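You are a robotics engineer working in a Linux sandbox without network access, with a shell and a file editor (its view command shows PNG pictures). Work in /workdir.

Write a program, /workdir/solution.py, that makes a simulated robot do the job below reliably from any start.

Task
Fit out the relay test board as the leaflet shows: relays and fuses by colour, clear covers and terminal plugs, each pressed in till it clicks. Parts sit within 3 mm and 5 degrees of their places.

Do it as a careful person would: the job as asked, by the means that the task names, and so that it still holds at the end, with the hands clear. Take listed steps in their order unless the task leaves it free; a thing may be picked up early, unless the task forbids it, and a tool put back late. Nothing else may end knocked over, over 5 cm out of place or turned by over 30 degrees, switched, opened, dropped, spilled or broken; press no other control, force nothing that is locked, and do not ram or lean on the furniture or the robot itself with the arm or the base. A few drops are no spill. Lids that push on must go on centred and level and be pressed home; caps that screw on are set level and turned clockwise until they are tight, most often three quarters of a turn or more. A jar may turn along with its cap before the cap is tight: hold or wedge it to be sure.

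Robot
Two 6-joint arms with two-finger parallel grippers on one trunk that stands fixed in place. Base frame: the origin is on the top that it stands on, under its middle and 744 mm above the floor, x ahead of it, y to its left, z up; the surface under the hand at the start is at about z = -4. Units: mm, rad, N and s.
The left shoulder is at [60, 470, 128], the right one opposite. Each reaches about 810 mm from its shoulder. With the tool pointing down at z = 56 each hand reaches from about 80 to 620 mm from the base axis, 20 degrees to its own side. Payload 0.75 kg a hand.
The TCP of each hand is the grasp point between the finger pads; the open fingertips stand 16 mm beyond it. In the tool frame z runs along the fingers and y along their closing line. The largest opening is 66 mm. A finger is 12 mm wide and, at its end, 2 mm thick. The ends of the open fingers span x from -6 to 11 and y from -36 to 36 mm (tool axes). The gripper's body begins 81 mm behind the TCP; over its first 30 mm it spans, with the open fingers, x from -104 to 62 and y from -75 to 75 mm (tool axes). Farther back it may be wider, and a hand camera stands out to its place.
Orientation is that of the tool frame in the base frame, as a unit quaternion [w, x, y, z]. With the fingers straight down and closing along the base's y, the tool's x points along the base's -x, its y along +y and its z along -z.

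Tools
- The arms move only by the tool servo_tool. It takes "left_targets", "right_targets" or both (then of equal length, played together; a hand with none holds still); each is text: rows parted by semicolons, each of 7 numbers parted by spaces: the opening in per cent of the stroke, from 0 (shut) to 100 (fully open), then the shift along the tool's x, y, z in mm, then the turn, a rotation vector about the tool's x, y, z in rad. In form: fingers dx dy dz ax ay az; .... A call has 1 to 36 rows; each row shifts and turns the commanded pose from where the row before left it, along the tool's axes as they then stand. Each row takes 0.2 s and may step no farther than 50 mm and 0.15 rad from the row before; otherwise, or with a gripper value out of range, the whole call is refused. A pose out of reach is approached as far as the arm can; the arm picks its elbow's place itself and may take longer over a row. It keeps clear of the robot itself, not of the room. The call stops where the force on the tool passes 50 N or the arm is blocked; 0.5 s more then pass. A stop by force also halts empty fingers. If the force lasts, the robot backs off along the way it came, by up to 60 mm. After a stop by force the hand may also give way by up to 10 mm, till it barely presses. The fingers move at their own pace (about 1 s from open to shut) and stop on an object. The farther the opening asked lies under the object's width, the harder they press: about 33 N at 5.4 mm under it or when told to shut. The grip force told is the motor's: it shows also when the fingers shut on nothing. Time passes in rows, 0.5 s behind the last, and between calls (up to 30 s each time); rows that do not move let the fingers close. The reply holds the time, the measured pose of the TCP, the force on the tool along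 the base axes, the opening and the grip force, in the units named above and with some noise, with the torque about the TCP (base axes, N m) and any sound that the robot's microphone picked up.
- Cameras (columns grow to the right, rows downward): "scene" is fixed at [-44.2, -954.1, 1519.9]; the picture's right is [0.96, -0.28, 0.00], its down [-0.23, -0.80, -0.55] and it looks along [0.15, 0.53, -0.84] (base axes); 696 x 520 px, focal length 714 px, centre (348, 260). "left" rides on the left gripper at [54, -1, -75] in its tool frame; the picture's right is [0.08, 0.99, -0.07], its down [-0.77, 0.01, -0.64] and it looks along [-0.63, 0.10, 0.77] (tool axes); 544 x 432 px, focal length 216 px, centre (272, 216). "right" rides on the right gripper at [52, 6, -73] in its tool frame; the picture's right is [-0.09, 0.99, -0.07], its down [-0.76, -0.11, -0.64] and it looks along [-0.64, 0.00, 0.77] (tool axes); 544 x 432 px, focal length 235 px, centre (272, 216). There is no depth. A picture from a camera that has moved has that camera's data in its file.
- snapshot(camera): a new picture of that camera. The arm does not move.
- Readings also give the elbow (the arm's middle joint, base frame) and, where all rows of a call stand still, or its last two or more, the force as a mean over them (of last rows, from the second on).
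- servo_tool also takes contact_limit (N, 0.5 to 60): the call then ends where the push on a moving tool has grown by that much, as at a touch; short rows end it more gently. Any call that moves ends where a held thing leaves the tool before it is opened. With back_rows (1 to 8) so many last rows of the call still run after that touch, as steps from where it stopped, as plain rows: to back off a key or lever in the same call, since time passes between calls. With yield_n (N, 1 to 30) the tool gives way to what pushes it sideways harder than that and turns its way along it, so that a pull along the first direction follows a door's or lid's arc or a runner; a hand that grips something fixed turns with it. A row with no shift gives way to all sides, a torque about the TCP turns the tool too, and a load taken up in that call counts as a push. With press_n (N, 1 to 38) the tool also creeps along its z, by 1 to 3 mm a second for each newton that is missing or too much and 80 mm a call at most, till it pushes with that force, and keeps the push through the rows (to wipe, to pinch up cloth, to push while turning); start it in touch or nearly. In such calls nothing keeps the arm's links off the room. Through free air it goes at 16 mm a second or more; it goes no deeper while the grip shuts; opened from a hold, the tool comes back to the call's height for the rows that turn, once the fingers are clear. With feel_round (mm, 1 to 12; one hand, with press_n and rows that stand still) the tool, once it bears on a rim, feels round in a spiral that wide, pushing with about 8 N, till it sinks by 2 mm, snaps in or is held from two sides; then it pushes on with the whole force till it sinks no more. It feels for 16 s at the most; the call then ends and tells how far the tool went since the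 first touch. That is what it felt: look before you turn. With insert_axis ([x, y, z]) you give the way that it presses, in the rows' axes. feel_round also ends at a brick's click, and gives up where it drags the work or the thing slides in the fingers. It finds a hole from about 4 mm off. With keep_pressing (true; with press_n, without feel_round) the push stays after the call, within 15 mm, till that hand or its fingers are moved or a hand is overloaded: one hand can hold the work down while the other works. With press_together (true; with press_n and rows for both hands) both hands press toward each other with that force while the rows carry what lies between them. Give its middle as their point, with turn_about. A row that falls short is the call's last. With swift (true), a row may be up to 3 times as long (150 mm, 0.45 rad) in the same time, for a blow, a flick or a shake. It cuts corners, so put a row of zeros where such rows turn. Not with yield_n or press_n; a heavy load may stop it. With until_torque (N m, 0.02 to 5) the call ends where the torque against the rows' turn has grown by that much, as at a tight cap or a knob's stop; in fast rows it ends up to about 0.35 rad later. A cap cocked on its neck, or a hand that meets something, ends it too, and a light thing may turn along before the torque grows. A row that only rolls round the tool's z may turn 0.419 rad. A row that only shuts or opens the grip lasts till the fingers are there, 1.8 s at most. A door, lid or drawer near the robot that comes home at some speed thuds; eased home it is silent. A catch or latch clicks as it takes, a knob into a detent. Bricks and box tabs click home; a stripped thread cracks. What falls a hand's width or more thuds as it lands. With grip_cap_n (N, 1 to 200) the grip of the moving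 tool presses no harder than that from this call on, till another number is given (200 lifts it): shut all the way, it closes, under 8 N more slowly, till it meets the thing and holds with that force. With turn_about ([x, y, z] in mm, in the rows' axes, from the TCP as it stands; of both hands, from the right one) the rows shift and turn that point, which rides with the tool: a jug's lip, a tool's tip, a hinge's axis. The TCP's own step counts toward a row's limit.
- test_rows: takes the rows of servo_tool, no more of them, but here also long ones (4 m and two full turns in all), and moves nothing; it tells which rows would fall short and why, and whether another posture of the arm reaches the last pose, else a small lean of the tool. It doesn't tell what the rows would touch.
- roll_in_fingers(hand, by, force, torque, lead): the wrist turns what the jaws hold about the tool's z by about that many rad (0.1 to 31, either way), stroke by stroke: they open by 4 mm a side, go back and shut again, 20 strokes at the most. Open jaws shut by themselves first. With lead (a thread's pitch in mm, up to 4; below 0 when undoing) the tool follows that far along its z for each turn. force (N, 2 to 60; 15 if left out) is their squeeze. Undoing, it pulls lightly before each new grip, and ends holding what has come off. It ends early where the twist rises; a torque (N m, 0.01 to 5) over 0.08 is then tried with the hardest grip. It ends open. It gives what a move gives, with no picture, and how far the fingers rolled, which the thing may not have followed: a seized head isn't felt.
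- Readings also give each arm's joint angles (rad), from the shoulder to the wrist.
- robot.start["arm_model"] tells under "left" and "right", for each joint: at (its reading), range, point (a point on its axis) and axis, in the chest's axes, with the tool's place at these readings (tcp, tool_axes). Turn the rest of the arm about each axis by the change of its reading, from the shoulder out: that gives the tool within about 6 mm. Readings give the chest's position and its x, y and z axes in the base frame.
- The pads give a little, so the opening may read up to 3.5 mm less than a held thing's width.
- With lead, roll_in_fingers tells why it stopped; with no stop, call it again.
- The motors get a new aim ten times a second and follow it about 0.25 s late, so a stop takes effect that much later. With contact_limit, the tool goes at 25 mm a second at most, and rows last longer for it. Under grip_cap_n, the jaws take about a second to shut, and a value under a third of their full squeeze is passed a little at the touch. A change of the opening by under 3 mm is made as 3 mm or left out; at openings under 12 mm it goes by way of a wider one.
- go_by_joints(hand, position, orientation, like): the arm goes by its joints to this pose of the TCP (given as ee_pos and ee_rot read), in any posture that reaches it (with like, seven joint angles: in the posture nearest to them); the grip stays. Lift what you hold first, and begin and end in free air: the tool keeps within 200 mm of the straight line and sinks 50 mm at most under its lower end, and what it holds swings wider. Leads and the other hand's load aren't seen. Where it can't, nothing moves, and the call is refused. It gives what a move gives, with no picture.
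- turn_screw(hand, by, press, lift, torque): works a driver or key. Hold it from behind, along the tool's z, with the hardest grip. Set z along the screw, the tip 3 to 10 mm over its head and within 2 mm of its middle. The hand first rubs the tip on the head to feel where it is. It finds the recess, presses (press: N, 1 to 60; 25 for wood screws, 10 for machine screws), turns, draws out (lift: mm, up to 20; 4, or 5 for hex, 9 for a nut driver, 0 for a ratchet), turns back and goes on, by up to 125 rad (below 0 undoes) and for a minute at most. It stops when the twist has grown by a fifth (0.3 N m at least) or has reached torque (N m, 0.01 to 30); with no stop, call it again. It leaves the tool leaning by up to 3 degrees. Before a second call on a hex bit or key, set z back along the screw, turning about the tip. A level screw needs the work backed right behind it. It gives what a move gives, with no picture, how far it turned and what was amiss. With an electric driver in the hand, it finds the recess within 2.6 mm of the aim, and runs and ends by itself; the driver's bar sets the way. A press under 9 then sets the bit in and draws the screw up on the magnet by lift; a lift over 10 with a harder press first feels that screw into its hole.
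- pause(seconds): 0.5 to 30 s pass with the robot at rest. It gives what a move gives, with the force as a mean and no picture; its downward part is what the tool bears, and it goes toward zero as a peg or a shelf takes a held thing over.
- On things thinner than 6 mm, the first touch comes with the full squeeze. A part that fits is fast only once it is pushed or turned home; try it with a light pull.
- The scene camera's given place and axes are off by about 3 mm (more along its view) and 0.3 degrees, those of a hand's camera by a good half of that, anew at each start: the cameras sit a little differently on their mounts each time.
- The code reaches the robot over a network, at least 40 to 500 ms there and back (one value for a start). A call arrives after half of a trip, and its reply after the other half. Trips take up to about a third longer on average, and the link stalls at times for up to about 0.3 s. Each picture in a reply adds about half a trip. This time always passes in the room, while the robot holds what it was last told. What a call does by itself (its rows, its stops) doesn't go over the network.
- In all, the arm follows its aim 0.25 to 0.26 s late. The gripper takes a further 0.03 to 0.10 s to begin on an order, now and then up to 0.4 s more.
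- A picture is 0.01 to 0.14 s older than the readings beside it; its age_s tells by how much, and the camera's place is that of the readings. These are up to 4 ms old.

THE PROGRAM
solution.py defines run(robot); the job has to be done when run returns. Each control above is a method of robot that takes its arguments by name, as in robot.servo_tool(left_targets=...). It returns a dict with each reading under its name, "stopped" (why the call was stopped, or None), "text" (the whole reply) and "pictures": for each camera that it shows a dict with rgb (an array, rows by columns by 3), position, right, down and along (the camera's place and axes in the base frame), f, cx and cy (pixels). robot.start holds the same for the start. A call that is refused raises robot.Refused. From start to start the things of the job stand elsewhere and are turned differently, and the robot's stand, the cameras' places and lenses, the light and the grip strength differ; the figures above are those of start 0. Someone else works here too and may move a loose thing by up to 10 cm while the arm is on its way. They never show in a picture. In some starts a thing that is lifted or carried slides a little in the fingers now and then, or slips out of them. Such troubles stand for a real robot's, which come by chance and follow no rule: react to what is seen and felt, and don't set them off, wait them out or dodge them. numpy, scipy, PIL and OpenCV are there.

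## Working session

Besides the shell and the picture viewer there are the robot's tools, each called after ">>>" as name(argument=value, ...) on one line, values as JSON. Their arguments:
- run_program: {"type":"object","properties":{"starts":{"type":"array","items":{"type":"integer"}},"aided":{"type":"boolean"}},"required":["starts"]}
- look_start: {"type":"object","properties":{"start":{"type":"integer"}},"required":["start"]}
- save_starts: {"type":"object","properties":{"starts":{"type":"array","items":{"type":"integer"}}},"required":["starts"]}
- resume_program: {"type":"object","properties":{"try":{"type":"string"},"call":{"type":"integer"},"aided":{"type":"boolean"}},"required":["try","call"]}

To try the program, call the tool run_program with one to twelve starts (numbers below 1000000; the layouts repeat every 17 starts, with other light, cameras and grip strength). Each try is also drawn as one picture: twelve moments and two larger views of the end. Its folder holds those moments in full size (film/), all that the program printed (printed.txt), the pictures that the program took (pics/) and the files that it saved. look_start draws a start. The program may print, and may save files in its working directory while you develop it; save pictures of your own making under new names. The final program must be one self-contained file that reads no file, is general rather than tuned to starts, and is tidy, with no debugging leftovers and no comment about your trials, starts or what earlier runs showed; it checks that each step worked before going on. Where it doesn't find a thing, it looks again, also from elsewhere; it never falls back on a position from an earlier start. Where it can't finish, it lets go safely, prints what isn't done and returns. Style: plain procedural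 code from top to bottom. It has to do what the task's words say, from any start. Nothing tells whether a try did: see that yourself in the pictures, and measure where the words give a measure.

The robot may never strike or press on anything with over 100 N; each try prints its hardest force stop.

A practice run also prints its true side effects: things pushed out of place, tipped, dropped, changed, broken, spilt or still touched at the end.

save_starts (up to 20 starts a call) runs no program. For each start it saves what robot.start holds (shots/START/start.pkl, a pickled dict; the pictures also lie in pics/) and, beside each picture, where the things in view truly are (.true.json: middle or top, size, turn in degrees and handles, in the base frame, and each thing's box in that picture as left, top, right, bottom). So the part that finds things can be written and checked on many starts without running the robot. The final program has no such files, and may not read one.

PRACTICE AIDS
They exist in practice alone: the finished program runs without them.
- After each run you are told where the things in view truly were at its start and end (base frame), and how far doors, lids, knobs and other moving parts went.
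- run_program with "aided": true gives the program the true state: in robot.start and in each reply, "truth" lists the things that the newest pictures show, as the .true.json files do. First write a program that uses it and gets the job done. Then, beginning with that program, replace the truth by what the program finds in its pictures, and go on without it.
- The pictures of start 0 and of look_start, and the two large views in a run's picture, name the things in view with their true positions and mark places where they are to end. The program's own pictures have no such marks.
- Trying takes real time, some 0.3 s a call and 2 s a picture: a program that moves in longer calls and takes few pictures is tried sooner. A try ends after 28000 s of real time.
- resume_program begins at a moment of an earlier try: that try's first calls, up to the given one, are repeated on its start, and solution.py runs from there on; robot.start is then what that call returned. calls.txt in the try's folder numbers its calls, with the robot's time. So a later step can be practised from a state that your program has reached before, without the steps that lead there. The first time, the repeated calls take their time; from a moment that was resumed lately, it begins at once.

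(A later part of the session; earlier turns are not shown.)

```bash
cd /workdir && cat src/h_work.py
```

```text
# ---------------------------------------------------------------- taking a part

def nearer_arm(job, point):
    return job["arms"]["left" if point[1] > 0 else "right"]


def inspect(job, part):
    """Looks closely at a part, from its front; gives the part as it lies now, if it is still there."""
    point, period = middle_of(part), KINDS[part["kind"]]["period"]
    sides = [(0, period, 35, -35, 180), (120, -120, 80, -80)][:1 + part["astray"]]
    facing = heading(part["pose"]) if tilt(part["pose"]) < 45 else 0
    views = [look_at(job, nearer_arm(job, point), point, 175, facing + np.array(yaws), -16) for yaws in sides]
    forget(job, part)
    fresh = identify(job, views, point, part["kind"], part["colour"], part["astray"], expected=True)
    debug("inspect", part["astray"], fresh and (fresh["colour"], fresh["quality"], fresh["score"], heading(fresh["pose"]), tilt(fresh["pose"])), TRUTH(part["pose"]))
    if fresh:
        fresh.update(tried=part["tried"], inspected=True)
        job["parts"].append(fresh)
        clear_ground(job, fresh)
    note_parts(job, spot_parts(job, views[0], point, 110))
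    return fresh


def parts_for(job, seat):
    return [part for part in job["parts"] if part["kind"] == seat["kind"]
            and (part["colour"] == seat["colour"] or part["kind"] == "relay" and "inspected" not in part)]


def look_for(job, kind, places):
    """Looks at one place after another till a part of this kind is found that wasn't known."""
    for number, place in enumerate(places):
        point = np.r_[place[:2], job["floor"] + 20]
        view = look_at(job, nearer_arm(job, point), point, 230, ((0, 40, -40), (90, -90))[number % 2])
        sighted = spot_parts(job, view, point, 170, [kind], astray=True)
        debug("look_for", point, [(middle_of(part).round(), part["quality"], part["score"], tilt(part["pose"])) for part in sighted])
        for part in sorted(sighted, key=score_of, reverse=True)[:2]:
            if all(apart(part, other) > 20 for other in job["parts"]) and inspect(job, part):
                return


def holding(arm):
    return arm["opening"] == 0 and arm["width"] > 3


def see_near(view, part, inspected):
    """Finds the part from just above it, starting from the pose in which it was inspected."""
    view = window(view, middle_of(part), 55)
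    lean = 3 if part["astray"] or part.get("seated") else 0.8
    firmness = spread((4, 4, 2.5), (lean, lean, 8))
    rough = max((track(view, part["shape"], swivelled(part, about("z", yaw)), 15, firmness) for yaw in (0, -15, 15)), key=quality_of)
    prior = nudged(inspected, gap(inspected, rough["pose"]) * (1, 1, 0, 0, 0, 1))
    return dict(fit(view, part["shape"], prior, firmness, start=rough["pose"], reaches=(3, 2)), score=rough["score"])


def note_grip(arm, part, hold):
    """Notes how the part sits in the fingers, which have centred and squared it."""
    held = inverse(arm["pose"]) @ part["pose"] @ centre_of(part)
    squared = gap(held, inverse(hold) @ centre_of(part)) * (0, 1, 0, 1, 0, part["kind"] != "relay")
    part["held"] = part["gripped"] = nudged(held, squared) @ inverse(centre_of(part))
    part["clarity"] = 0.45


def see_held(view, arm, part, others=(), hints=()):
    """Measures how the part sits in the fingers: much as it was gripped, unless it has clearly slid."""
    view, shape = window(view, carry(arm["pose"], TIP), 55), part["shape"]
    firm, loose = [spread((shift, 0.5, shift), (1, pitch, 4 if part["kind"] == "relay" else 1.5), arm["pose"])
                   for shift, pitch in ((1.1, 1), (6, 10))]
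    gripped, before = arm["pose"] @ part["gripped"], arm["pose"] @ part["held"]
    found = max((fit(view, shape, gripped, firm, others, pose, (4, 2)) for pose in (gripped, before)), key=quality_of)
    guesses = [before]
    if found["quality"] < 0.88 * part["clarity"]:
        guesses = [arm["pose"] @ frame(TIP + (x, 0, z)) @ about("y", pitch) @ frame(-TIP) @ part["held"]
                   for x, z, pitch in product((0, -4, 4), (0, -4, 4, -8, 8), (0, -12, 12))]
    slid = max((fit(view, shape, pose, loose, others, reaches=(7, 3, 2)) for pose in [*guesses, *hints]), key=quality_of)
    if slid["quality"] > 1.22 * found["quality"]:
        debug("SLID", found["quality"], slid["quality"], gap(part["gripped"], inverse(arm["pose"]) @ slid["pose"]) * (1, 1, 1, 57, 57, 57))
        found, part["gripped"] = slid, inverse(arm["pose"]) @ slid["pose"]
    part["pose"], part["clarity"] = found["pose"], max(found["quality"], 0.95 * part["clarity"])
    part["held"] = inverse(arm["pose"]) @ part["pose"]


def take(job, part, move):
    """Grips the part and lifts it; false if it isn't in the fingers afterwards."""
    arm, (hold, width) = move["arm"], hold_of(part, move["grasp"])
    above = up(carry(part["pose"], part["shape"]["corners"])[:, 2].max() - carry(part["pose"] @ hold, TIP)[2] + 9)
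    arm["opening"] = min(width + 22, STROKE)
    if not travel(job, arm, up(HEADROOM) @ part["pose"] @ hold):
        return False
    arm["opening"], inspected = move["take"], part["pose"]
    for _ in range(3):
        glide(arm, above @ part["pose"] @ hold, 8)
        found = see_near(look(arm), part, inspected)
        debug("near", found["quality"], found["score"], gap(part["pose"], found["pose"]) * (1, 1, 1, 57, 57, 57),
              gap(above @ found["pose"] @ hold, arm["pose"])[:3], TRUTH(found["pose"]))
        if found["quality"] < 0.22 or found["score"] < 0.55:
            return False
        part["pose"] = found["pose"]
        if np.linalg.norm(gap(arm["pose"], above @ part["pose"] @ hold) * (1, 1, 0.3, 10, 10, 20)) < 3.5:
            break
    for _ in range(4):
        glide(arm, part["pose"] @ hold, 6, free=False)
        miss = gap(part["pose"] @ hold, arm["pose"])[:3]
        debug("down", miss, arm["force"])
        if miss[2] > 6:
            return False
        if np.linalg.norm(miss * (1, 1, 0.7)) < 1.8:
            break
    grip(arm, 0)
    debug("grip", arm["width"], width)
    if not -6 < arm["width"] - width < 2.5:
        grip(arm, max(move["take"], arm["width"] + 6))
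        return False
    forget(job, part)
    note_grip(arm, part, hold)
    glide(arm, up(HEADROOM) @ arm["pose"], 8)
    if holding(arm):
        see_held(look(arm), arm, part)
        debug("held", part["clarity"], gap(inverse(hold), part["held"]) * (1, 1, 1, 57, 57, 57), TRUTH(part["pose"]))
    return holding(arm)


def let_go(arm, opening):
    relax(arm)
    grip(arm, max(opening, arm["width"] + 6))
    glide(arm, up(HEADROOM) @ arm["pose"], 8)


def load_of(part):
    corners = part["shape"]["corners"][::3]
    return carry(part["held"], np.vstack([corners, corners * (1, 1, 0)]))


def put_down(job, arm, part, rest, opening):
    """Stands or lays the part on a free spot; false if it was lost on the way."""
    goal = rest @ inverse(part["held"])
    if travel(job, arm, up(HEADROOM) @ goal, load_of(part)) and glide(arm, up(8) @ goal):
        glide(arm, up(-3) @ goal, 3, free=False)
    if not holding(arm):
        return False
    job["parts"].append(dict(part, pose=arm["pose"] @ part["held"], astray=True, seated=False))
    let_go(arm, opening)
    return True


# ---------------------------------------------------------------- fitting a part

def see_board(job, view, part):
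    """Where the board shows in a view taken close to it."""
    others = fixtures(job)[1:] + [(part["shape"], part["pose"])] * (part["kind"] != "cover")
    found = fit(view, job["plate"], job["board"], spread(2, 0.7), others)
    debug("   board", found["quality"], found["support"], gap(job["board"], found["pose"]) * (1, 1, 1, 57, 57, 57))
    return found["pose"] if found["quality"] > 0.3 else job["board"]


def gauge(job, arm, part, place, hints=()):
    """Looks at the held part over its seat; gives the seat's pose and the part's offset from it."""
    view = look(arm)
    board = see_board(job, view, dict(part, pose=arm["pose"] @ part["held"]))
    see_held(view, arm, part, [(job["plate"], board)], hints)
    seat = board @ place
    offset = gap(np.eye(4), inverse(seat) @ part["pose"])
    debug("gauge", offset * (1, 1, 1, 57, 57, 57), "q", part["clarity"], "held", gap(part["gripped"], part["held"]) * (1, 1, 1, 57, 57, 57),
          "F", arm["force"][2], TRUTH(part["pose"]))
    return seat, offset


def lower_in(job, arm, part, place):
    """Guides the part's foot past each rim of its seat; gives the seat's pose, or None if it didn't go in."""
    seat, offset = gauge(job, arm, part, place)
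    for rim in np.array(KINDS[part["kind"]]["rims"]) * job["size"]:
        drift = np.zeros(3)
        for attempt in range(12):
            aside, lean = np.linalg.norm(offset[:2] * (1, 0.7)), np.linalg.norm(offset[3:])
            if arm["clicked"] or offset[2] < rim - 3 and lean < 0.1:
                break
            if rim < 7.5 and attempt and offset[2] < rim + 0.5 - 0.7 * aside and aside < 1.6 and lean < 0.07:
                break
            astray = aside > 3 or lean > 0.07 or attempt % 4 == 3
            glide(arm, seat @ frame(-drift) @ up(rim + 3 if astray else max(rim - 5, 2)) @ inverse(part["held"]), 4, astray)
            if not astray and offset[2] < rim + 1.5 and attempt and holding(arm):
                wiggle(arm, 1 + 0.15 * attempt)
            if not holding(arm):
                return None
            seat, offset = gauge(job, arm, part, place)
            drift[:2] = np.clip(drift[:2] + 0.3 * offset[:2], -1.5, 1.5)
        else:
            return None
    return seat


def press_in(job, arm, part, place):
    """Presses the held part into its seat; gives the seat's pose once it has clicked or stands well inside."""
    rim = KINDS[part["kind"]]["rims"][-1] * job["size"]
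    for attempt in range(3):
        seat = lower_in(job, arm, part, place) if holding(arm) else None
        if seat is None:
            return None
        if attempt:
            wiggle(arm, 1 + attempt)
        bear_down(arm, up(seat[2, 3] - part["pose"][2, 3]) @ arm["pose"], 27)
        if arm["clicked"] or not holding(arm):
            return seat
        seat, offset = gauge(job, arm, part, place, [seat @ up(2)])
        if -3 < offset[2] < rim - 2.2 + attempt and np.linalg.norm(offset[:2]) < 3 and np.linalg.norm(offset[3:]) < 0.12:
            return seat
        glide(arm, up(max(rim + 3 - offset[2], 0)) @ arm["pose"], 4)
    return None


def push_home(arm, part, seat):
    """Presses on the top of a part with the shut fingertips, for more force than the grip passes on."""
    x, z = np.array(KINDS[part["kind"]]["top"]) * part["shape"]["size"]
    edge = TIP - (np.clip(50 * arm["pose"][2, 0], -4.9, 4.9), 0, 0)
    home = frame(carry(seat, (x, 0, z)), arm["pose"]) @ frame(-edge)
    grip(arm, 0)
    for _ in range(3):
        glide(arm, up(11) @ home, 8)
        if np.linalg.norm(gap(home, arm["pose"])[:2]) < 1.3:
            break
    glide(arm, up(2) @ home, 3, free=False)
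    bear_down(arm, home, 43)
    glide(arm, up(40) @ home, 8)


def insert(job, part, move):
    """Sets the part into its seat, presses it and lets go; false if it doesn't get that far."""
    arm, above = move["arm"], up(KINDS[part["kind"]]["rims"][0] * job["size"] + 6) @ job["board"] @ move["place"]
    arm["clicked"] = False
    if not travel(job, arm, up(HEADROOM) @ job["board"] @ move["place"] @ hold_of(part, move["grasp"])[0], load_of(part)):
        return False
    glide(arm, above @ inverse(part["held"]), 8)
    seat = press_in(job, arm, part, move["place"])
    if seat is None:
        return False
    let_go(arm, move["leave"])
    if not arm["clicked"]:
        push_home(arm, part, seat)
    part["pose"] = seat
    return True


def check_seat(job, arm, seat):
    """Looks whether a part stands squarely in the seat; gives its pose if so."""
    grip(arm, STROKE)
    view = look(arm)
    board = see_board(job, view, dict(seat, pose=job["board"] @ seat["place"]))
    found = fit(view, seat["shape"], board @ seat["place"], spread((0.7, 0.7, 2), 4), fixtures(job, up(-0.5) @ board), reaches=(5, 3))
    offset = gap(board @ seat["place"], found["pose"])
    debug("check", found["quality"], offset * (1, 1, 1, 57, 57, 57), TRUTH(found["pose"]))
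    return board @ seat["place"] if found["quality"] > 0.26 and np.linalg.norm(offset[3:]) < 0.1 else None


def press_again(job, seat):
    """Presses once more on a fitted part; its seat is to be filled anew if it is gone."""
    seat["done"], part = False, dict(seat, pose=job["board"] @ seat["place"])
    grasps = grasps_at(job, part, part["pose"])
    key = cheapest_usable(job, part, grasps, grasps, part["pose"])[1]
    if key and travel(job, job["arms"][key[0]], up(HEADROOM) @ part["pose"] @ hold_of(part, key[1])[0]):
        arm = job["arms"][key[0]]
        arm["clicked"], pose = False, check_seat(job, arm, seat)
        if pose is None:
            return
        push_home(arm, part, pose)
    seat["done"] = True


def secure(job, place):
    """If more parts are fitted than have clicked and not popped since, presses on those near this place."""
    fitted = [seat for seat in job["seats"] if seat["done"]]
    covered = [seat["channel"] for seat in fitted if seat["kind"] == "cover"]
    exposed = [seat for seat in fitted if seat["kind"] != "relay" or seat["channel"] not in covered]
    for seat in sorted(exposed, key=lambda seat: np.linalg.norm(gap(seat["place"], place)[:2]))[:4]:
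        if unclicked(job) > job["unsecured"]:
            press_again(job, seat)
    job["unsecured"] = unclicked(job)


def unclicked(job):
    return sum(seat["done"] for seat in job["seats"]) - sum(sum(arm["sounds"]) for arm in job["arms"].values())


def pair_up(job, empty):
    """The part and the seat to try next.

    A part that didn't click in one seat is tried in the others. Covers are dealt out in the order of their row.
    """
    parts, seat = parts_for(job, empty[0]), empty[0]
    for part in parts:
        if part.get("seated") or 0 < len(part["tried"]) < 4:
            return part, min(empty[::-1], key=lambda seat: part["tried"].count(seat["name"]))
    if seat["kind"] == "cover":
        way = job["row"] * (seat["place"][1, 3] - empty[-1]["place"][1, 3])
        return max(parts, key=lambda part: way * abs(part["pose"][1, 3])), seat
    there = grasps_at(job, parts[0], job["board"] @ seat["place"])
    return min(parts, key=lambda part: min(cheapest(grasps_at(job, part, part["pose"]), there)[0], 99)
               + 200 * (part["colour"] != seat["colour"]) + 50 * len(part["tried"])
               - 100 * on_board(job, middle_of(part))), seat


def fit_part(job, part, seat):
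    """Takes the part to its seat, or to a place on the way there, and notes what has become of it."""
    move = plan_move(job, part, seat)
    if move is None:
        part["tried"] = part["tried"] + [seat["name"]]
        return
    arm, origin = move["arm"], part["pose"]
    if take(job, part, move):
        if part["kind"] in ("relay", "cover") and not part["astray"] and not part.get("seated"):
            job["vacated"].append(origin[:3, 3])
        pops = arm["sounds"].count(-1)
        if move["rest"] is None and insert(job, part, move):
            stands = check_seat(job, arm, seat) is not None
            seat["done"] = arm["clicked"] and (stands or arm["sounds"].count(-1) == pops)
            if stands and not seat["done"]:
                job["row"] *= -1 if part["kind"] == "cover" and not part["tried"] else 1
                job["parts"].append(dict(part, seated=True, tried=part["tried"] + [seat["name"]]))
            if stands or seat["done"]:
                return
        elif holding(arm):
            glide(arm, up(45 * (move["rest"] is None)) @ arm["pose"], 8)
            if put_down(job, arm, part, spare_place(job, part, move, origin), move["take"]):
                return
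    where = arm["pose"][:3, 3]
    debug("LOST", where)
    glide(arm, up(45) @ arm["pose"], 8)
    forget(job, part)
    look_for(job, part["kind"], [where, where])


def fill(job, seats):
    """Fills the seats of one step of the leaflet, going on from what the cameras show whenever something fails."""
    for _ in range(5 * len(seats) + 3):
        empty = [seat for seat in seats if not seat["done"]]
        if empty and not parts_for(job, seats[0]):
            look_for(job, seats[0]["kind"], [np.array((x, y)) for y in (0, 200, -200, 390, -390) for x in (200, 400, 90)])
        if not empty or not parts_for(job, seats[0]):
            return
        known, seat = pair_up(job, empty)
        debug("=== fill", seat["name"], known["tried"])
        part = known if known.get("seated") else inspect(job, known)
        if part is None and len(parts_for(job, seat)) < len(empty):
            look_for(job, known["kind"], [middle_of(known)] * 2)
        elif part and part["colour"] == seat["colour"]:
            fit_part(job, part, seat)
            secure(job, seat["place"])
```

```bash
cd /workdir && cat src/a_geometry.py src/b_shapes.py src/c_arm.py
```

```text
"""Fits out the relay test board: relays, covers, fuses and terminal plugs."""
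import re
from functools import lru_cache
from itertools import product

import cv2
import numpy as np
from scipy.optimize import least_squares
from scipy.spatial import ConvexHull
from scipy.spatial.transform import Rotation


# ---------------------------------------------------------------- poses (4 x 4, mm)

def unit(v):
    return v / np.maximum(np.linalg.norm(v, axis=-1, keepdims=True), 1e-9)


def rotation(vector):
    return cv2.Rodrigues(np.asarray(vector, float))[0]


def turn_of(matrix):
    return Rotation.from_matrix(matrix[:3, :3]).as_rotvec()


def frame(place=(0, 0, 0), axes=None):
    pose = np.eye(4)
    pose[:3, 3] = place
    if axes is not None:
        pose[:3, :3] = axes[:3, :3]
    return pose


def about(axis, degrees):
    return frame(axes=rotation(np.eye(3)["xyz".index(axis)] * np.radians(degrees)))


def up(height):
    return frame((0, 0, height))


def inverse(pose):
    return frame(-pose[:3, :3].T @ pose[:3, 3], pose[:3, :3].T)


def carry(pose, points):
    return np.asarray(points, float) @ pose[:3, :3].T + pose[:3, 3]


def nudged(pose, step):
    """The pose shifted by step[:3] and turned about its own origin by step[3:]."""
    return frame(pose[:3, 3] + step[:3], rotation(step[3:]) @ pose[:3, :3])


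def gap(pose, goal):
    """The step that nudges pose into goal."""
    return np.r_[goal[:3, 3] - pose[:3, 3], turn_of(goal[:3, :3] @ pose[:3, :3].T)]


def heading(pose):
    return np.degrees(np.arctan2(pose[1, 0], pose[0, 0]))


def tilt(pose):
    return np.degrees(np.arccos(np.clip(pose[2, 2], -1, 1)))


def wrapped(degrees, period=360):
    return (degrees + period / 2) % period - period / 2


def spread(shift, degrees, axes=np.eye(3)):
    """How firmly a pose is known (its inverse covariance), from its standard deviations along these axes."""
    both = np.kron(np.eye(2), axes[:3, :3])
    return both / np.r_[np.ones(3) * shift, np.radians(np.ones(3) * degrees)] ** 2 @ both.T


# ---------------------------------------------------------------- shapes
# A shape is a list of convex faces (corners, paint). Its x points to the board's back,
# its y to the left and its z up. All shapes share one size factor, which is measured.

PAINT = {
    "black": (0.2, 0.2, 0.21), "slot": (0.07, 0.07, 0.07), "iron": (0.43, 0.45, 0.47),
    "metal": (0.8, 0.8, 0.82), "white": (1.0, 1.0, 0.97), "cream": (1.0, 0.98, 0.92),
    "copper": (0.58, 0.35, 0.21), "blue": (0.19, 0.33, 0.72), "yellow": (0.74, 0.62, 0.18),
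    "red": (0.8, 0.25, 0.2), "green": (0.29, 0.65, 0.39), "laminate": (0.14, 0.48, 0.28),
    "clear": (0.8, 0.72, 0.5), "finger": (0.15, 0.15, 0.15)}
PAINTS = list(PAINT)
CHANNELS = 54.4 * np.array([1.5, 0.5, -0.5, -1.5])


def prism(outline, z0, z1, paint):
    """An upright prism over an anticlockwise outline: its sides, then its top and bottom."""
    low, high = [np.c_[outline, np.full(len(outline), z)] for z in (z0, z1)]
    sides = [(np.array([low[i - 1], low[i], high[i], high[i - 1]]), paint) for i in range(len(low))]
    return sides + [(high, paint), (low[::-1], paint)]


def loft(one, other, paint):
    """The solid between two outlines in space."""
    middle = np.vstack([one, other]).mean(0)
    faces = [one, other]
    for i in range(len(one)):
        faces += [np.array([one[i - 1], one[i], other[i]]), np.array([one[i - 1], other[i], other[i - 1]])]
    return [(f if np.cross(f[1] - f[0], f[2] - f[0]) @ (f[0] - middle) > 0 else f[::-1], paint) for f in faces]


def oblong(x0, x1, half, y=0):
    return np.array([(x0, y - half), (x1, y - half), (x1, y + half), (x0, y + half)], float)


def circle(x, y, radius, corners=20):
    angle = np.arange(corners) * 2 * np.pi / corners
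    return np.c_[x + radius * np.cos(angle), y + radius * np.sin(angle)]


def box(x0, x1, half, z0, z1, paint, y=0):
    return prism(oblong(x0, x1, half, y), z0, z1, paint)


def top_mark(outline, z, paint):
    return [(np.c_[outline, np.full(len(outline), z + 0.05)], paint)]


def front_mark(x, half, z0, z1, paint, y=0):
    corners = [(y + half, z0), (y - half, z0), (y - half, z1), (y + half, z1)]
    return [(np.c_[np.full(4, x - 0.05), corners], paint)]


def label_faces(kind, y, colour):
    """The colour label on the front of a relay socket or a fuse holder."""
    x, z0, z1 = (17.48, 1.56, 8.72) if kind == "relay" else (-11.76, 2.65, 9.94)
    return front_mark(x, 10.31, z0, z1, colour, y)


def board_faces():
    faces = box(-69.4, 69.4, 116.7, -16.1, -3.6, "metal") + top_mark(oblong(-65.14, 65.14, 112.53), -0.05, "laminate")
    for x, y in oblong(-60.11, 60.11, 107.43):
        faces += top_mark(circle(x, y, 2.52, 10), 0.6, "metal")
    for y in CHANNELS:
        faces += box(17.48, 59.75, 18.16, 0, 11.15, "black", y) + box(-11.76, 0.35, 16.61, 0, 13.47, "black", y)
        faces += top_mark(oblong(-7.85, -3.34, 13.31, y), 13.47, "slot")
        faces += box(-48.45, -47.47, 13.51, 0, 10.76, "green", y) + box(-35.58, -33.12, 13.43, 0, 16.26, "green", y)
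        for side, x in ((1, 26.71), (-1, 42.78)):
            faces += top_mark(oblong(x, x + 4.04, 11.26, y), 11.15, "slot")
            faces += box(-47.47, -35.58, 0.49, 0, 10.76, "green", y + side * 13.02)
            stroke = oblong(-3.4, 3.4, 0.92) @ [[1, 0.73 * side], [0, 1]]
            faces += top_mark(stroke + (-57.96, y + 2.86), 0.05, "white")
    return faces


def relay_faces(colour):
    faces = box(-17.04, 17.04, 14, 6.5, 12.29, "black") + front_mark(-17.04, 10.36, 8.62, 11.02, "metal")
    for z0, z1 in ((12.29, 13.64), (35.46, 37.03)):
        faces += prism(circle(-3.92, 0, 12.14), z0, z1, "cream")
    for z0, z1, paint in ((13.64, 17.3, "copper"), (17.3, 31.49, colour), (31.49, 35.46, "copper")):
        faces += prism(circle(-3.92, 0, 11.05), z0, z1, paint)[:-2]
    faces += box(-7.6, 10.52, 7.87, 37.03, 39.2, "iron") + box(9.15, 10.52, 8.64, 12.29, 37.03, "black")
    faces += box(11.83, 13, 9.94, 12.29, 36.67, "black")
    for y in (-7.74, 0, 7.74):
        faces += box(13.16, 14.06, 2.05, 12.29, 39.83, "copper", y)
    return faces


def cover_faces(colour):
    return box(-19.5, 19.5, 16.5, 0, 39.3, colour)


def fuse_faces(colour):
    faces = box(-3.96, 3.96, 13.93, 12.19, 29.4, colour) + box(-4.6, 4.6, 14.07, 29.4, 31.86, colour)
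    for side in (-1, 1):
        digit = front_mark(-3.96, 1.97, 19.52, 23.35, "white", 2.39 * side)
        faces += digit + [(corners * (-1, -1, 1), paint) for corners, paint in digit]
        faces += top_mark(oblong(-0.97, 0.97, 1.37, 11.38 * side), 32.06, "metal")
        faces += box(-0.6, 0.6, 4.15, 0.74, 12.19, "metal", 8.06 * side)
    return faces


def plug_faces(colour):
    faces = box(-8.1, 8.1, 11.53, 8.44, 26.09, colour) + box(-1.5, 7.41, 10.58, 1.32, 8.44, colour)
    for y in (-7.7, 0, 7.7):
        faces += top_mark(circle(0.82, y, 2.94, 12), 26.09, "black") + top_mark(circle(0.82, y, 1.81, 12), 26.14, "metal")
        faces += front_mark(-8.1, 2.47, 11.79, 17.34, "black", y)
    return faces


def blade_faces(width):
    """The fingers' tapering ends, in the tool's frame."""
    tip = np.array([(7.7, 0, 15.9), (-2.1, 0, 15.9), (-2.1, 1.7, 15.9), (7.7, 1.7, 15.9)])
    root = np.array([(15.2, 4.5, -34), (-20.3, 5.05, -34), (-20.3, 24, -34), (17.5, 24, -34)])
    ends = np.array([tip, root]) + (0, width / 2, 0)
    return loft(*ends, "finger") + loft(*ends * (1, -1, 1), "finger")


def knuckle_faces(width):
    outline = np.array([(16, -33), (25, -42), (27.5, -52), (23, -80), (-19, -80), (-25, -56), (-17.7, -33)])
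    ends = np.array([np.insert(outline, 1, y + width / 2, 1) for y in (4.3, 24)])
    return loft(*ends, "finger") + loft(*ends * (1, -1, 1), "finger")


def mesh(faces, size=1.0):
    """The arrays that drawing and fitting need: corners, planes, colours and edges."""
    corners = np.vstack([face for face, _ in faces]) * size
    counts = np.array([len(face) for face, _ in faces])
    first = np.cumsum(counts) - counts
    normals = unit(np.cross(corners[first + 1] - corners[first], corners[first + 2] - corners[first]))
    following = np.arange(len(corners)) + 1
    following[first + counts - 1] = first
    return {"corners": corners, "first": first, "counts": counts, "normals": normals, "size": size,
            "following": following, "owner": np.repeat(np.arange(len(faces)), counts),
            "paint": np.array([PAINTS.index(paint) for _, paint in faces])}


# ---------------------------------------------------------------- the arms
# "joints" are the readings. The true angles differ from them by "error", which is measured
# on the board. "aim" is where the command would bring the joints, sagging, if they had no
# friction; with it, each trails its aim by its "play".

JOINTS = [0, 1, 3, 4, 5, 6]
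PLAY = np.array([[2.1, 1, 4, 2, 3.3, 2.5], [0, 14.5, 5, 0, 0, 0]]) / 1000
SAG = np.array([0, -25, -15, -24, -20, 0]) / 1000
STIFFNESS = np.array([300, 230, 330, 130, 130, 100]) * 1000.0
STROKE = 66.0
TIP = np.array([2.8, 0, 16])
DOWN = frame(axes=np.diag([-1.0, 1.0, -1.0]))


def forward(arm, angles):
    """The tool's pose at these joint angles, its Jacobian and the joints' places."""
    chain, axes, points = np.eye(4), [], []
    for axis, point, angle in zip(arm["axes"], arm["points"], angles - arm["zero"]):
        axes.append(chain[:3, :3] @ axis)
        points.append(carry(chain, point))
        turn = rotation(axis * angle)
        chain = chain @ frame(point - turn @ point, turn)
    pose = chain @ arm["tool"]
    return pose, np.vstack([np.cross(axes, pose[:3, 3] - points).T, np.transpose(axes)]), points


def levers(arm, joints):
    return forward(arm, joints)[1][2] / 500


def play(arm, joints):
    return PLAY[0] + PLAY[1] * np.abs(levers(arm, joints))


def command_for(arm, aim):
    return forward(arm, aim - SAG * levers(arm, aim))[0]


def bend(arm, joints, error):
    """How far the true angles lie from the readings: an offset, and a flex that grows with the lever."""
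    return error[:6] + error[6:] * levers(arm, joints)


def true_pose(arm, joints, error):
    return forward(arm, joints + bend(arm, joints, error))[0]


def posture(arm, goal, margin=0.08):
    """The joint readings at which the tool truly stands at the goal, or None if it can't."""
    angles = arm["zero"].copy()
    now, then = [pose[:3, 3] - 200 * pose[:3, 2] - arm["points"][1] for pose in (arm["tool"], goal)]
    if np.linalg.norm(then) > 615:
        return None
    angles[0] += arm["axes"][0, 2] * np.arctan2(now[0] * then[1] - now[1] * then[0], now[:2] @ then[:2])
    pose, jacobian, _ = forward(arm, angles)
    angles[5] += gap(pose, goal)[3:] @ jacobian[3:, 5]
    for _ in range(16):
        pose, jacobian, _ = forward(arm, angles)
        step = np.linalg.lstsq(jacobian, gap(pose, goal), rcond=None)[0]
        angles += step / max(1, np.abs(step).max() / 0.5)
        if np.abs(step).max() < 1e-3:
            joints = wrapped(angles - bend(arm, angles, arm["error"]), 2 * np.pi)
            room = np.r_[joints - arm["range"][:, 0], arm["range"][:, 1] - joints, joints[[2, 4]] - 0.3]
            return joints if room.min() > margin else None
    return None


def take_readings(arm, reply):
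    side = arm["side"]
    arm["joints"] = np.array(reply[side + "_joint angles"])[JOINTS]
    arm["pose"] = true_pose(arm, arm["joints"], arm["error"])
    arm["width"] = reply[side + "_width"]
    arm["force"] = np.array(reply[side + "_wrist_force"])


def arm_of(robot, side):
    model = robot.start["arm_model"][side]
    chest = np.array(robot.start["chest position"])
    arm = {"robot": robot, "side": side, "sign": 1 if side == "left" else -1,
           "zero": np.array(model["at"])[JOINTS], "range": np.array(model["range"])[JOINTS],
           "axes": unit(np.array(model["axis"])[JOINTS]), "points": np.array(model["point"])[JOINTS] + chest,
           "tool": frame(model["tcp"] + chest, Rotation.from_matrix(np.transpose(model["tool_axes"])).as_matrix()),
           "opening": STROKE, "error": np.zeros(12), "doubt": 1.0, "clicked": False, "sounds": [], "sightings": []}
    take_readings(arm, robot.start)
    arm["aim"] = arm["joints"]
    return arm


def rows_for(arm, aims):
    commands = [command_for(arm, aim) for aim in [arm["aim"], *aims]]
    steps = [inverse(before) @ after for before, after in zip(commands, commands[1:])]
    rows = [np.r_[100 * arm["opening"] / STROKE, step[:3, 3], turn_of(step)] for step in steps]
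    return {arm["side"] + "_targets": "; ".join(" ".join("%.6f" % value for value in row) for row in rows)}


def send(arm, aims, free=False):
    """Commands these aims, one row each; false if the arm didn't get through them.

    After a move through free air, the readings correct the idea of where the aim lies.
    """
    for first in range(0, len(aims), 36):
        expected = arm["joints"]
        for aim in aims[first:first + 36]:
            expected = np.clip(expected, aim - play(arm, aim), aim + play(arm, aim))
        try:
            reply = arm["robot"].servo_tool(**rows_for(arm, aims[first:first + 36]))
        except arm["robot"].Refused as refusal:
            debug("REFUSED", refusal)
            return False
        take_readings(arm, reply)
        for sound in re.findall("snap|click|pop", " ".join(re.findall("heard.*", reply["text"]))):
            arm["clicked"] = sound != "pop"
            arm["sounds"].append(1 if arm["clicked"] else -1)
        if reply["stopped"] or "out of reach" in reply["text"]:
            arm["aim"], arm["doubt"] = arm["joints"], 1.0
            return False
        arm["aim"] = aim
        if free:
            arm["aim"] = aim + arm["doubt"] * (arm["joints"] - expected)
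            arm["doubt"] = max(arm["doubt"] / (1 + arm["doubt"]), 0.25)
    return True


def clears_body(arm, pose):
    """Asks the robot whether the arm can come down to this pose without meeting the robot itself."""
    aims = [posture(arm, up(height) @ pose, 0.01) for height in (30, -5)]
    if any(aim is None for aim in aims):
        return False
    rows = rows_for(arm, list(np.linspace(arm["aim"], aims[0], 5)[1:]) + aims[1:])
    return not re.search(r"fall short: row [\d, ]*5", arm["robot"].test_rows(**rows)["text"])


def in_rows(arm, aims):
    """The aims, with others put between them where a step is too long for one row."""
    rows = [arm["aim"]]
    for aim in aims:
        step = gap(forward(arm, rows[-1])[0], forward(arm, aim)[0])
        count = int(max(np.linalg.norm(step[:3]) / 42, np.linalg.norm(step[3:]) / 0.13)) + 1
        rows += list(np.linspace(rows[-1], aim, count + 1)[1:])
    return rows[1:]


def led(arm, path):
    """The aims that take the joints along a path of readings: each leads its joint by the play."""
    aims, before = [], arm["joints"]
    lead = np.clip((arm["aim"] - before) / play(arm, before), -1, 1)
    for joints in path:
        moves = np.abs(joints - before) > 0.0009
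        lead = np.where(moves, np.sign(joints - before), lead)
        aims = aims or [before + 0.8 * lead * play(arm, before)]
        before = np.where(moves, joints, before)
        aims.append(before + lead * play(arm, before))
    return in_rows(arm, aims)


def straight(arm, goal, stride):
    """The joint readings along a straight line to the goal, as far as they are within reach."""
    step = gap(arm["pose"], goal)
    count = int(max(np.linalg.norm(step[:3]) / stride, np.linalg.norm(step[3:]) / 0.08)) + 1
    path = [posture(arm, nudged(arm["pose"], step * (i + 1) / count), 0.01) for i in range(count)]
    return [joints for joints in path if joints is not None and np.abs(joints - arm["joints"]).max() < 2] or [arm["joints"]]


def swing(arm, start, goal):
    """The joint readings from one posture to another, in steps that fit into rows."""
    poses = [forward(arm, start + (goal - start) * i / 8)[0] for i in range(9)]
    steps = np.array([gap(a, b) for a, b in zip(poses, poses[1:])]).reshape(8, 2, 3)
    count = int(8 * np.max(np.linalg.norm(steps, axis=2) / (28, 0.1))) + 1
    return [start + (goal - start) * part for part in np.r_[0.3 / count, (np.arange(count) + 0.7) / count, 1]]


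def glide(arm, goal, stride=12.0, free=True):
    return send(arm, led(arm, straight(arm, goal, stride)), free)


def grip(arm, opening):
    arm["opening"] = float(np.clip(opening, 0, STROKE))
    return send(arm, [arm["aim"]] * 2)


def press(arm, goal, newtons):
    """Aims at the goal, and so much beyond it that the fingertips push straight down with this force."""
    aim = led(arm, straight(arm, goal, 50))[-1]
    push = np.array([0, 0, -newtons])
    aim = aim + forward(arm, aim)[1].T @ np.r_[push, np.cross(goal[:3, :3] @ TIP, push)] / STIFFNESS
    return send(arm, in_rows(arm, list(np.linspace(arm["aim"], aim, 6)[1:]) + [aim]))


def relax(arm):
    return send(arm, in_rows(arm, np.linspace(arm["aim"], arm["joints"], 4)[1:]))


def bear_down(arm, home, most):
    """Presses towards a pose, harder step by step, till it clicks, the fingers slide past it or the force is reached."""
    for newtons in range(9, most + 14, 7):
        if arm["clicked"] or not press(arm, home, newtons):
            break
        debug("press", newtons, arm["force"], gap(home, arm["pose"])[:3], arm["clicked"], arm["width"])
        if arm["force"][2] > most or arm["pose"][2, 3] < home[2, 3] - 3:
            break
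    relax(arm)


def wiggle(arm, radius):
    """Circles the fingertips by the wrist, so that a part resting on a rim finds its way in."""
    aims = []
    for step in range(1, 17):
        lean = np.array([0, 0, 0, np.cos(step * np.pi / 4), np.sin(step * np.pi / 4), 0])
        aims.append(arm["aim"] + lean * (PLAY[0] + radius / 225 * min(step / 8, 1)))
    return send(arm, aims + [arm["aim"]])
```

```bash
cd /workdir && cat src/d_vision.py src/e_board.py
```

```text
# ---------------------------------------------------------------- pictures

FINE = 2
TONES = np.array([[1, 1, 1], [2.1, -2.1, 0], [1.2, 1.2, -2.4]], np.float32).T / 3
COLOURS = np.array(list(PAINT.values()), np.float32)
PLAN = {"rgb": np.zeros((260, 150)), "f": 2000.0, "centre": np.array([75, 130]), "fingers": [],
        "pose": frame((300, 0, 10000), np.diag([1.0, -1.0, -1.0]))}
CELLS = np.dstack([*np.meshgrid(300 + 5.0 * np.arange(-75, 75), -5.0 * np.arange(-130, 130)), PLAN["rgb"]])


def tone(rgb):
    """Log brightness, red against green, and yellow against blue."""
    return np.log(np.maximum(rgb, 0) + np.float32(0.06)) @ TONES


def view_of(picture, tints):
    axes = Rotation.from_matrix(np.array([picture[k] for k in ("right", "down", "along")]).T).as_matrix()
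    return {"rgb": picture["rgb"].astype(np.float32) / tints["white"], "bench": tints["bench"], "f": picture["f"],
            "centre": np.array([picture["cx"], picture["cy"]]) - 0.5,
            "pose": frame(picture["position"], axes), "fingers": []}


def pixels(view, points):
    """Where points given in the camera's frame show."""
    return view["f"] * points[..., :2] / np.maximum(points[..., 2:], 1) + view["centre"]


def project(view, points):
    return pixels(view, carry(inverse(view["pose"]), points))


def ray_to_height(view, pixel, z):
    ray = view["pose"][:3, :3] @ np.r_[(pixel - view["centre"]) / view["f"], 1]
    return view["pose"][:3, 3] + ray * (z - view["pose"][2, 3]) / min(ray[2], -1e-3)


def sample(image, at, border=cv2.BORDER_REPLICATE):
    at = at.astype(np.float32)
    return cv2.remap(image, at[..., 0], at[..., 1], cv2.INTER_LINEAR, borderMode=border)


def from_above(view, image, z):
    """An image of this view, laid onto the plan of the bench at height z."""
    return sample(image, project(view, CELLS + (0, 0, z)).clip(-9, 9999), cv2.BORDER_CONSTANT)


def tints_of(picture):
    """The colour that a camera gives to bright, plain things, and the hue that it gives to the bench."""
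    rgb = cv2.blur(picture["rgb"], (5, 5)).reshape(-1, 3)[::7].astype(np.float32)
    plain = rgb[rgb.min(1) > 0.62 * rgb.max(1)]
    low, high = np.percentile(plain.sum(1), [84, 96])
    tints = {"white": plain[(plain.sum(1) >= low) & (plain.sum(1) <= high)].mean(0), "bench": None}
    view = view_of(picture, tints)
    hues = tone(from_above(view, view["rgb"], 0))[50:-50, 25:-35, 1:]
    return dict(tints, bench=np.median(hues[np.linalg.norm(hues, axis=2) > 0.16], 0))


def window(view, point, radius):
    """The part of a view that shows everything within this distance of a point."""
    paint_maps(view)
    at = project(view, point + radius * np.vstack([np.eye(3), -np.eye(3)]))
    low = np.clip(at.min(0) - 10, 0, np.array(view["rgb"].shape[1::-1]) - 20).astype(int)
    high = np.maximum(at.max(0) + 10, low + 20).astype(int)
    cut = np.s_[low[1]:high[1], low[0]:high[0]]
    return dict(view, rgb=view["rgb"][cut].copy(), maps=view["maps"][(..., *cut)], hidden=view["hidden"][cut],
                centre=view["centre"] - low, fingers=view["fingers"] if view["hidden"][cut].any() else [])


def in_front(polygon):
    """The part of a polygon that lies before the lens."""
    depth, kept = polygon[:, 2] - 6, []
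    for i in range(len(polygon)):
        if depth[i - 1] * depth[i] < 0:
            kept.append(polygon[i - 1] + (polygon[i] - polygon[i - 1]) * depth[i - 1] / (depth[i - 1] - depth[i]))
        if depth[i] >= 0:
            kept.append(polygon[i])
    return np.array(kept)


def draw(view, things, fine=FINE):
    """Which face of the (mesh, pose) pairs shows at each pixel, with the faces' planes, paints and normals."""
    height, width = np.array(view["rgb"].shape[:2]) * fine
    shown = np.full((height, width), -1, np.int16)
    nearness = np.zeros((height, width), np.float32)
    across = (((np.arange(width) + 0.5) / fine - 0.5 - view["centre"][0]) / view["f"]).astype(np.float32)
    down = (((np.arange(height) + 0.5) / fine - 0.5 - view["centre"][1]) / view["f"]).astype(np.float32)
    planes, base = [], 0
    for shape, pose in things:
        local = inverse(view["pose"]) @ pose
        corners, normals = carry(local, shape["corners"]), shape["normals"] @ local[:3, :3].T
        reach = np.sum(normals * corners[shape["first"]], 1)
        planes.append((normals / np.minimum(reach, -1e-3)[:, None]).astype(np.float32))
        for face in np.flatnonzero(reach < -1e-3):
            polygon = corners[shape["first"][face]:][:shape["counts"][face]]
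            if polygon[:, 2].min() < 6:
                polygon = in_front(polygon)
                if len(polygon) < 3:
                    continue
            outline = (pixels(view, polygon) + 0.5) * fine - 0.5
            x0, y0 = np.maximum(outline.min(0), 0).astype(int)
            x1, y1 = np.minimum(outline.max(0) + 2, (width, height)).astype(int)
            if x1 <= x0 or y1 <= y0:
                continue
            mask = np.zeros((y1 - y0, x1 - x0), np.uint8)
            cv2.fillConvexPoly(mask, np.round((outline - (x0, y0)) * 8).astype(np.int32), 1, shift=3)
            a, b, c = planes[-1][face]
            near = (a * across[x0:x1] + c + b * down[y0:y1, None]) * mask
            nearer = near > nearness[y0:y1, x0:x1]
            np.copyto(nearness[y0:y1, x0:x1], near, where=nearer)
            shown[y0:y1, x0:x1][nearer] = base + face
        base += len(normals)
    paints = np.concatenate([shape["paint"] for shape, _ in things] + [[-1]])
    normals = np.vstack([shape["normals"] @ pose[:3, :3].T for shape, pose in things] + [np.zeros(3)])
    return shown, np.vstack(planes + [np.zeros(3)]), paints, normals


def shaded(paints, normals):
    return COLOURS[paints] * (0.72 + 0.36 * normals[:, 2:]).astype(np.float32)


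def visible_edges(view, shape, pose, others):
    """Points along the shape's visible edges, with their outward normals in the picture and both sides' colours."""
    shown, planes, paints, normals = draw(view, [(shape, pose)] + list(others) + view["fingers"])
    local = inverse(view["pose"]) @ pose
    corners = carry(local, shape["corners"])
    start, end = pixels(view, corners), pixels(view, corners[shape["following"]])
    length = np.linalg.norm(end - start, axis=1)
    facing = -np.sum((shape["normals"] @ local[:3, :3].T)[shape["owner"]] * unit(corners), 1)
    usable = (facing > 0) & (np.minimum(corners[:, 2], corners[shape["following"], 2]) > 10) & (length > 1.2)
    count = np.where(usable, np.clip(np.round(length / 4), 1, 40), 0).astype(int)
    edge = np.repeat(np.arange(len(count)), count)
    part = ((np.arange(len(edge)) - (np.cumsum(count) - count)[edge] + 0.5) / count[edge])[:, None]
    points = shape["corners"][edge] * (1 - part) + shape["corners"][shape["following"][edge]] * part
    seen = carry(local, points)
    at, outward = pixels(view, seen), unit(end - start)[edge][:, ::-1] * (-1, 1)
    keep = np.all((at > 4) & (at < np.array(view["rgb"].shape[1::-1]) - 5), 1)
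    sides = []
    for offset in (-0.8, 0.8):
        spot = np.round((at + offset * outward + 0.5) * FINE - 0.5).astype(int) * keep[:, None]
        sides.append(shown[spot[:, 1], spot[:, 0]])
    inner, outer = sides
    beyond = np.sum(planes[outer] * seen, 1)
    same_paint = paints[inner] == paints[outer]
    keep &= (inner == shape["owner"][edge]) | ((paints[inner] == shape["paint"][shape["owner"][edge]])
                                              & ~same_paint & (np.sum(planes[inner] * seen, 1) < 1.04)
                                              & (np.sum(normals[inner] * normals[shape["owner"][edge]], 1) > 0.7))
    keep &= (beyond < 1.002) & ~(same_paint & (np.sum(normals[inner] * normals[outer], 1) > 0.6))
    keep &= ~(same_paint & (paints[inner] >= PAINTS.index("clear")))
    colours = shaded(paints, normals)
    weight = np.minimum(length[edge] / count[edge], 4) / 4 * np.where(same_paint & (beyond > 0.998), 0.5, 1)
    return {"points": points[keep], "at": at[keep], "outward": outward[keep], "weight": weight[keep],
            "inner": colours[inner[keep]], "outer": colours[outer[keep]], "open": outer[keep] < 0,
            "paint": paints[inner[keep]], "beside": paints[outer[keep]], "sheen": np.clip(1.2 - 2 * facing[edge[keep]], 0.1, 0.6),
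            "edge": edge[keep], "part": part[keep]}


def likeness(tones, colours, slack=1.0):
    miss = (tones - tone(colours)) / (np.array([0.6, 0.26, 0.3], np.float32) * slack)
    return np.exp(-0.5 * np.sum(miss * miss, -1))


def edge_candidates(view, edges, reach):
    """For each edge point, the offsets along its normal at which such an edge shows, and how clearly."""
    steps = np.arange(-2 * reach - 4, 2 * reach + 5) / 2
    line = edges["at"][:, None] + steps[:, None] * edges["outward"][:, None]
    along = edges["outward"][:, None, ::-1] * (1, -1)
    rgb = sum(sample(view["rgb"], line + along * tap) for tap in (-1.3, 0, 1.3)) / 3
    tones = tone(rgb)
    change = (rgb[:, 5:-3] - rgb[:, 3:-5]) / np.sqrt(rgb[:, 4:-4].mean(2, keepdims=True) + 0.05)
    strength = np.linalg.norm(change, axis=2)
    inner, outer = edges["inner"][:, None], edges["outer"][:, None]
    glossy = edges["beside"] == PAINTS.index("laminate")
    unknown = (edges["open"] | glossy)[:, None]
    expected = np.where(unknown[..., None], rgb[:, 8:] - inner, outer - inner)
    agrees = np.sum(unit(change) * unit(expected), 2)
    sure = np.linalg.norm(expected, axis=2) > 0.2 * np.linalg.norm(inner, axis=2)
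    sure &= (edges["paint"] != edges["beside"])[:, None]
    match = np.where(sure, np.clip(0.4 + agrees, 0.03, 1), 0.8)
    match *= 1 - (1 - edges["sheen"][:, None]) * (1 - likeness(tones[:, 1:-7], inner, 1.3))
    match *= np.where(unknown, 1, 0.25 + 0.75 * likeness(tones[:, 7:-1], outer, 1.3))
    clear = edges["paint"] == PAINTS.index("clear")
    strength[clear] = np.maximum(change[clear] @ np.float32([-1.6, -0.9, 2.5]), 0)
    match[clear] = 1
    before, here, after = strength[:, :-2], strength[:, 1:-1], strength[:, 2:]
    merit = (here > before) * (here >= after) * match[:, 1:-1] * here ** 2 / (here ** 2 + 0.07 ** 2)
    merit *= np.sqrt(here / ((strength * (match > 0.2)).max(1, keepdims=True) + 1e-3)).clip(0, 1)
    offset = steps[5:-5] + 0.25 * (after - before) / np.maximum(2 * here - before - after, 1e-6)
    best = np.argsort(-merit, 1)[:, :4]
    return np.take_along_axis(offset, best, 1).clip(-reach, reach), np.take_along_axis(merit, best, 1)


def settle_edges(view, edges, offsets, merits, pose, prior, firmness, widths):
    """Moves the pose till its edges lie on the candidates; gives pose, support and information."""
    axes = view["pose"][:3, :3]
    for width in widths:
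        arms = edges["points"] @ pose[:3, :3].T
        seen = (arms + pose[:3, 3] - view["pose"][:3, 3]) @ axes
        miss = offsets - np.sum((pixels(view, seen) - edges["at"]) * edges["outward"], 1)[:, None]
        pull = merits * np.exp(-0.5 * (miss / width) ** 2)
        total = pull.sum(1)
        slope = np.c_[edges["outward"], -np.sum(edges["outward"] * seen[:, :2], 1) / seen[:, 2]]
        slope = (slope * view["f"] / seen[:, 2:]) @ axes.T
        jacobian = np.c_[slope, np.cross(arms, slope)]
        weight = edges["weight"] * total / (total + 0.2) / max(width, 0.9) ** 2
        information = jacobian.T @ (jacobian * weight[:, None])
        push = jacobian.T @ (weight * np.sum(pull * miss, 1) / (total + 1e-9)) + firmness @ gap(pose, prior)
        pose = nudged(pose, np.linalg.solve(information + firmness, push))
    edges["hit"] = (merits * np.exp(-0.5 * (miss / 0.9) ** 2)).max(1)
    edges["aim"] = np.sum(pull * offsets, 1) / (total + 1e-9)
    return pose, float(edges["hit"] @ edges["weight"]), information


def fit(view, shape, prior, firmness, others=(), start=None, reaches=(7, 3)):
    """Fits a shape's edges to the picture. Quality is the share of its outline that the picture bears out."""
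    pose = prior if start is None else start
    for reach in reaches:
        edges = visible_edges(view, shape, pose, others)
        if len(edges["at"]) < 12:
            return {"pose": pose, "quality": 0.0, "support": 0.0, "information": np.zeros((6, 6))}
        offsets, merits = edge_candidates(view, edges, reach)
        stride = 0.55 * reach * np.median(carry(inverse(view["pose"]) @ pose, edges["points"])[:, 2]) / view["f"]
        shifts = [(0, 0)] + ([] if reach < 5 else list(circle(0, 0, stride, 6)))
        widths = np.geomspace(max(0.33 * reach, 1.2), 0.7, 9)
        trials = [settle_edges(view, edges, offsets, merits, frame(view["pose"][:3, :2] @ shift) @ pose,
                               prior, firmness, widths) for shift in shifts]
        pose, support, information = max(trials, key=lambda t: t[1] - 0.5 * gap(t[0], prior) @ firmness @ gap(t[0], prior))
    return {"pose": pose, "quality": support / edges["weight"].sum(), "support": support,
            "information": information, "edges": edges}


def paint_maps(view):
    """How much each pixel looks like each paint; pixels behind the fingers are undecided."""
    if "maps" not in view:
        tones = tone(cv2.GaussianBlur(view["rgb"], (0, 0), 0.8))
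        view["maps"] = np.array([likeness(tones, 0.85 * colour, 1.2) for colour in COLOURS])
        (red, yellow), (bench_red, bench_yellow) = tones.transpose(2, 0, 1)[1:], view["bench"]
        plain = np.interp(red, [bench_red, 0], [bench_yellow, -0.03])
        view["maps"][PAINTS.index("clear")] = np.clip((yellow - plain - 0.03) / 0.08, 0, 1) * (
            (yellow < 0.42) & (red > 0.85 * bench_red) & (red < 0.06 + 0.4 * yellow))
        view["hidden"] = np.zeros(tones.shape[:2], bool)
        if view["fingers"]:
            view["hidden"] = draw(view, view["fingers"], 1)[0] >= 0
        view["maps"][:, view["hidden"]] = 0.25
    return view["maps"]


def slide(view, shape, pose, reach):
    """Slides a shape across the picture to where its colours match best; gives the pose and the match."""
    maps = paint_maps(view)
    shown, _, paints, _ = draw(view, [(shape, pose)], 1)
    inside = (shown >= 0).astype(np.uint8)
    rows, columns = np.nonzero(cv2.dilate(inside, np.ones((7, 7), np.uint8)))
    if inside.sum() < 20:
        return pose, 0.0
    chosen = np.random.default_rng(0).permutation(len(rows))[:500]
    rows, columns = rows[chosen], columns[chosen]
    paint = paints[shown[rows, columns]]
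    counts = np.bincount(paint[paint >= 0], minlength=len(PAINTS))
    weight = np.where(paint >= 0, 1 / np.sqrt(counts[paint] + 10), 0)
    weight = np.where(paint >= 0, weight / weight.sum(), -0.3 / max(np.sum(paint < 0), 1))
    paint = np.where(paint >= 0, paint, counts.argmax())
    best = np.zeros(2, int)
    for stride, span in ((3, int(reach / 3) + 1), (1, 2)):
        shifts = best + stride * np.mgrid[-span:span + 1, -span:span + 1].reshape(2, -1).T
        scores = maps[paint, (rows + shifts[:, 1:]).clip(0, maps.shape[1] - 1),
                      (columns + shifts[:, :1]).clip(0, maps.shape[2] - 1)] @ weight
        best = shifts[scores.argmax()]
    middle = carry(pose, shape["corners"].mean(0))
    return frame(ray_to_height(view, project(view, middle) + best, middle[2]) - middle) @ pose, float(scores.max())


# ---------------------------------------------------------------- the cameras and the board

def fingers_at(pose, width):
    return [(mesh(blade_faces(width) + knuckle_faces(width)), pose)]


def mount_camera(arm):
    """Finds where the hand's camera truly sits, from how it sees the fingers."""
    picture = arm["robot"].start["pictures"][arm["side"]]
    arm["tints"] = tints_of(picture)
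    view = view_of(picture, arm["tints"])
    view["pose"] = inverse(arm["pose"]) @ view["pose"]
    blades, knuckles = mesh(blade_faces(arm["width"])), [(mesh(knuckle_faces(arm["width"])), np.eye(4))]
    fits = [fit(view, blades, np.eye(4), spread(2.5, 0.01), knuckles, frame((x, 0, 0)), (9, 5, 3)) for x in (-3, 0, 3)]
    best = max(fits, key=quality_of)
    arm["eye"] = inverse(best["pose"]) @ view["pose"] if best["quality"] > 0.55 else view["pose"]


def located(arm, view):
    """The view, placed by what is known of the arm's errors."""
    tool = true_pose(arm, view["joints"], arm["error"])
    return dict(view, pose=tool @ arm["eye"], fingers=fingers_at(tool, view["width"]))


def look(arm):
    picture = arm["robot"].snapshot(camera=arm["side"])["pictures"][arm["side"]]
    return located(arm, dict(view_of(picture, arm["tints"]), joints=arm["joints"], width=arm["width"]))


def quality_of(found):
    return found["quality"]


def score_of(found):
    return found["score"]


def search(view, shape, guesses, reach, firmness, keep=3):
    """Slides each guess to its best place, fits the most likely ones and gives the best fit."""
    slid = sorted((slide(view, shape, guess, reach) for guess in guesses), key=lambda result: -result[1])
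    fits = []
    for pose, match in slid[:keep]:
        found = fit(view, shape, pose, firmness, reaches=(7, 4, 3))
        fits.append(dict(found, score=found["quality"] + match))
    return max(fits, key=score_of)


def track(view, shape, pose, reach, firmness):
    """The best fit near a known pose: by its edges alone, or after sliding it by its colours."""
    slid, plain = search(view, shape, [pose], reach, firmness), fit(view, shape, pose, firmness, reaches=(6, 3))
    return max(slid, dict(plain, score=plain["quality"] + slid["score"] - slid["quality"]), key=score_of)


def spot_board(view, shape):
    """The board, wherever it lies between the arms and however it is turned."""
    maps = [from_above(view, image, 22) for image in paint_maps(view)]
    plan = dict(PLAN, maps=np.array([image - cv2.blur(image, (11, 11)) for image in maps]))
    slid = [slide(plan, shape, frame((300, 0, 15)) @ about("z", yaw), 36) for yaw in range(0, 360, 8)]
    fits = []
    for rough, _ in sorted(slid, key=lambda result: -result[1])[:3]:
        sight = rough[:3, 3] - view["pose"][:3, 3]
        guesses = [frame(sight * far) @ rough @ about("z", yaw) for far in (-0.08, 0, 0.08) for yaw in (-4, 0, 4)]
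        fits.append(search(view, shape, guesses, 12, spread(20, 5), keep=2))
    best = max(fits, key=quality_of)["pose"]
    pitch = (CHANNELS[0] - CHANNELS[1]) * shape["size"]
    fits = [fit(view, shape, best @ frame((0, shift * pitch, 0)), spread(20, 5)) for shift in (-1, 0, 1)]
    return max(fits, key=lambda found: found["quality"] * found["support"])


def calibrate(job):
    """Solves for the board's place, the size of things and the joints' errors from all sightings of the board."""
    arms = list(job["arms"].values())
    doubt = np.radians([0.4, 0.8, 1.2, 2.5, 2.5, 2.5, 0.01, 0.5, 0.6, 0.6, 0.6, 0.01])

    def misses(x):
        board, errors = frame(x[:3], about("z", x[3])), x[5:].reshape(2, 12)
        result = [(errors / doubt).ravel(), [(x[4] - 1) / 0.08, (x[2] - 15) / 10]]
        for arm, error in zip(arms, errors):
            for joints, seen, weight in arm["sightings"]:
                camera = true_pose(arm, joints, error) @ arm["eye"]
                result.append(weight @ gap(camera @ frame(seen[:3, 3] * x[4], seen), board))
        return np.concatenate(result)

    first = np.r_[job["board"][:3, 3], heading(job["board"]), job["size"], arms[0]["error"], arms[1]["error"]]
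    x = least_squares(misses, first, loss="soft_l1", f_scale=2, x_scale="jac", max_nfev=25).x
    job["board"], job["size"] = frame(x[:3], about("z", x[3])), x[4]
    for arm, error in zip(arms, x[5:].reshape(2, 12)):
        arm["error"], arm["pose"] = error, true_pose(arm, arm["joints"], error)
    debug("calibrate", x[:5], np.degrees(x[5:11]), np.degrees(x[17:23]), np.abs(misses(x)[26:]).max())


def note_sighting(job, arm, view, found):
    seen = inverse(view["pose"]) @ found["pose"]
    covariance = 4 * np.linalg.inv(found["information"] + 1e-3 * np.eye(6)) + np.linalg.inv(spread(0.6, 0.2))
    weight = np.linalg.inv(np.linalg.cholesky(covariance))
    arm["sightings"].append((view["joints"], frame(seen[:3, 3] / job["size"], seen), weight))
    job.setdefault("board", found["pose"])
    calibrate(job)
```

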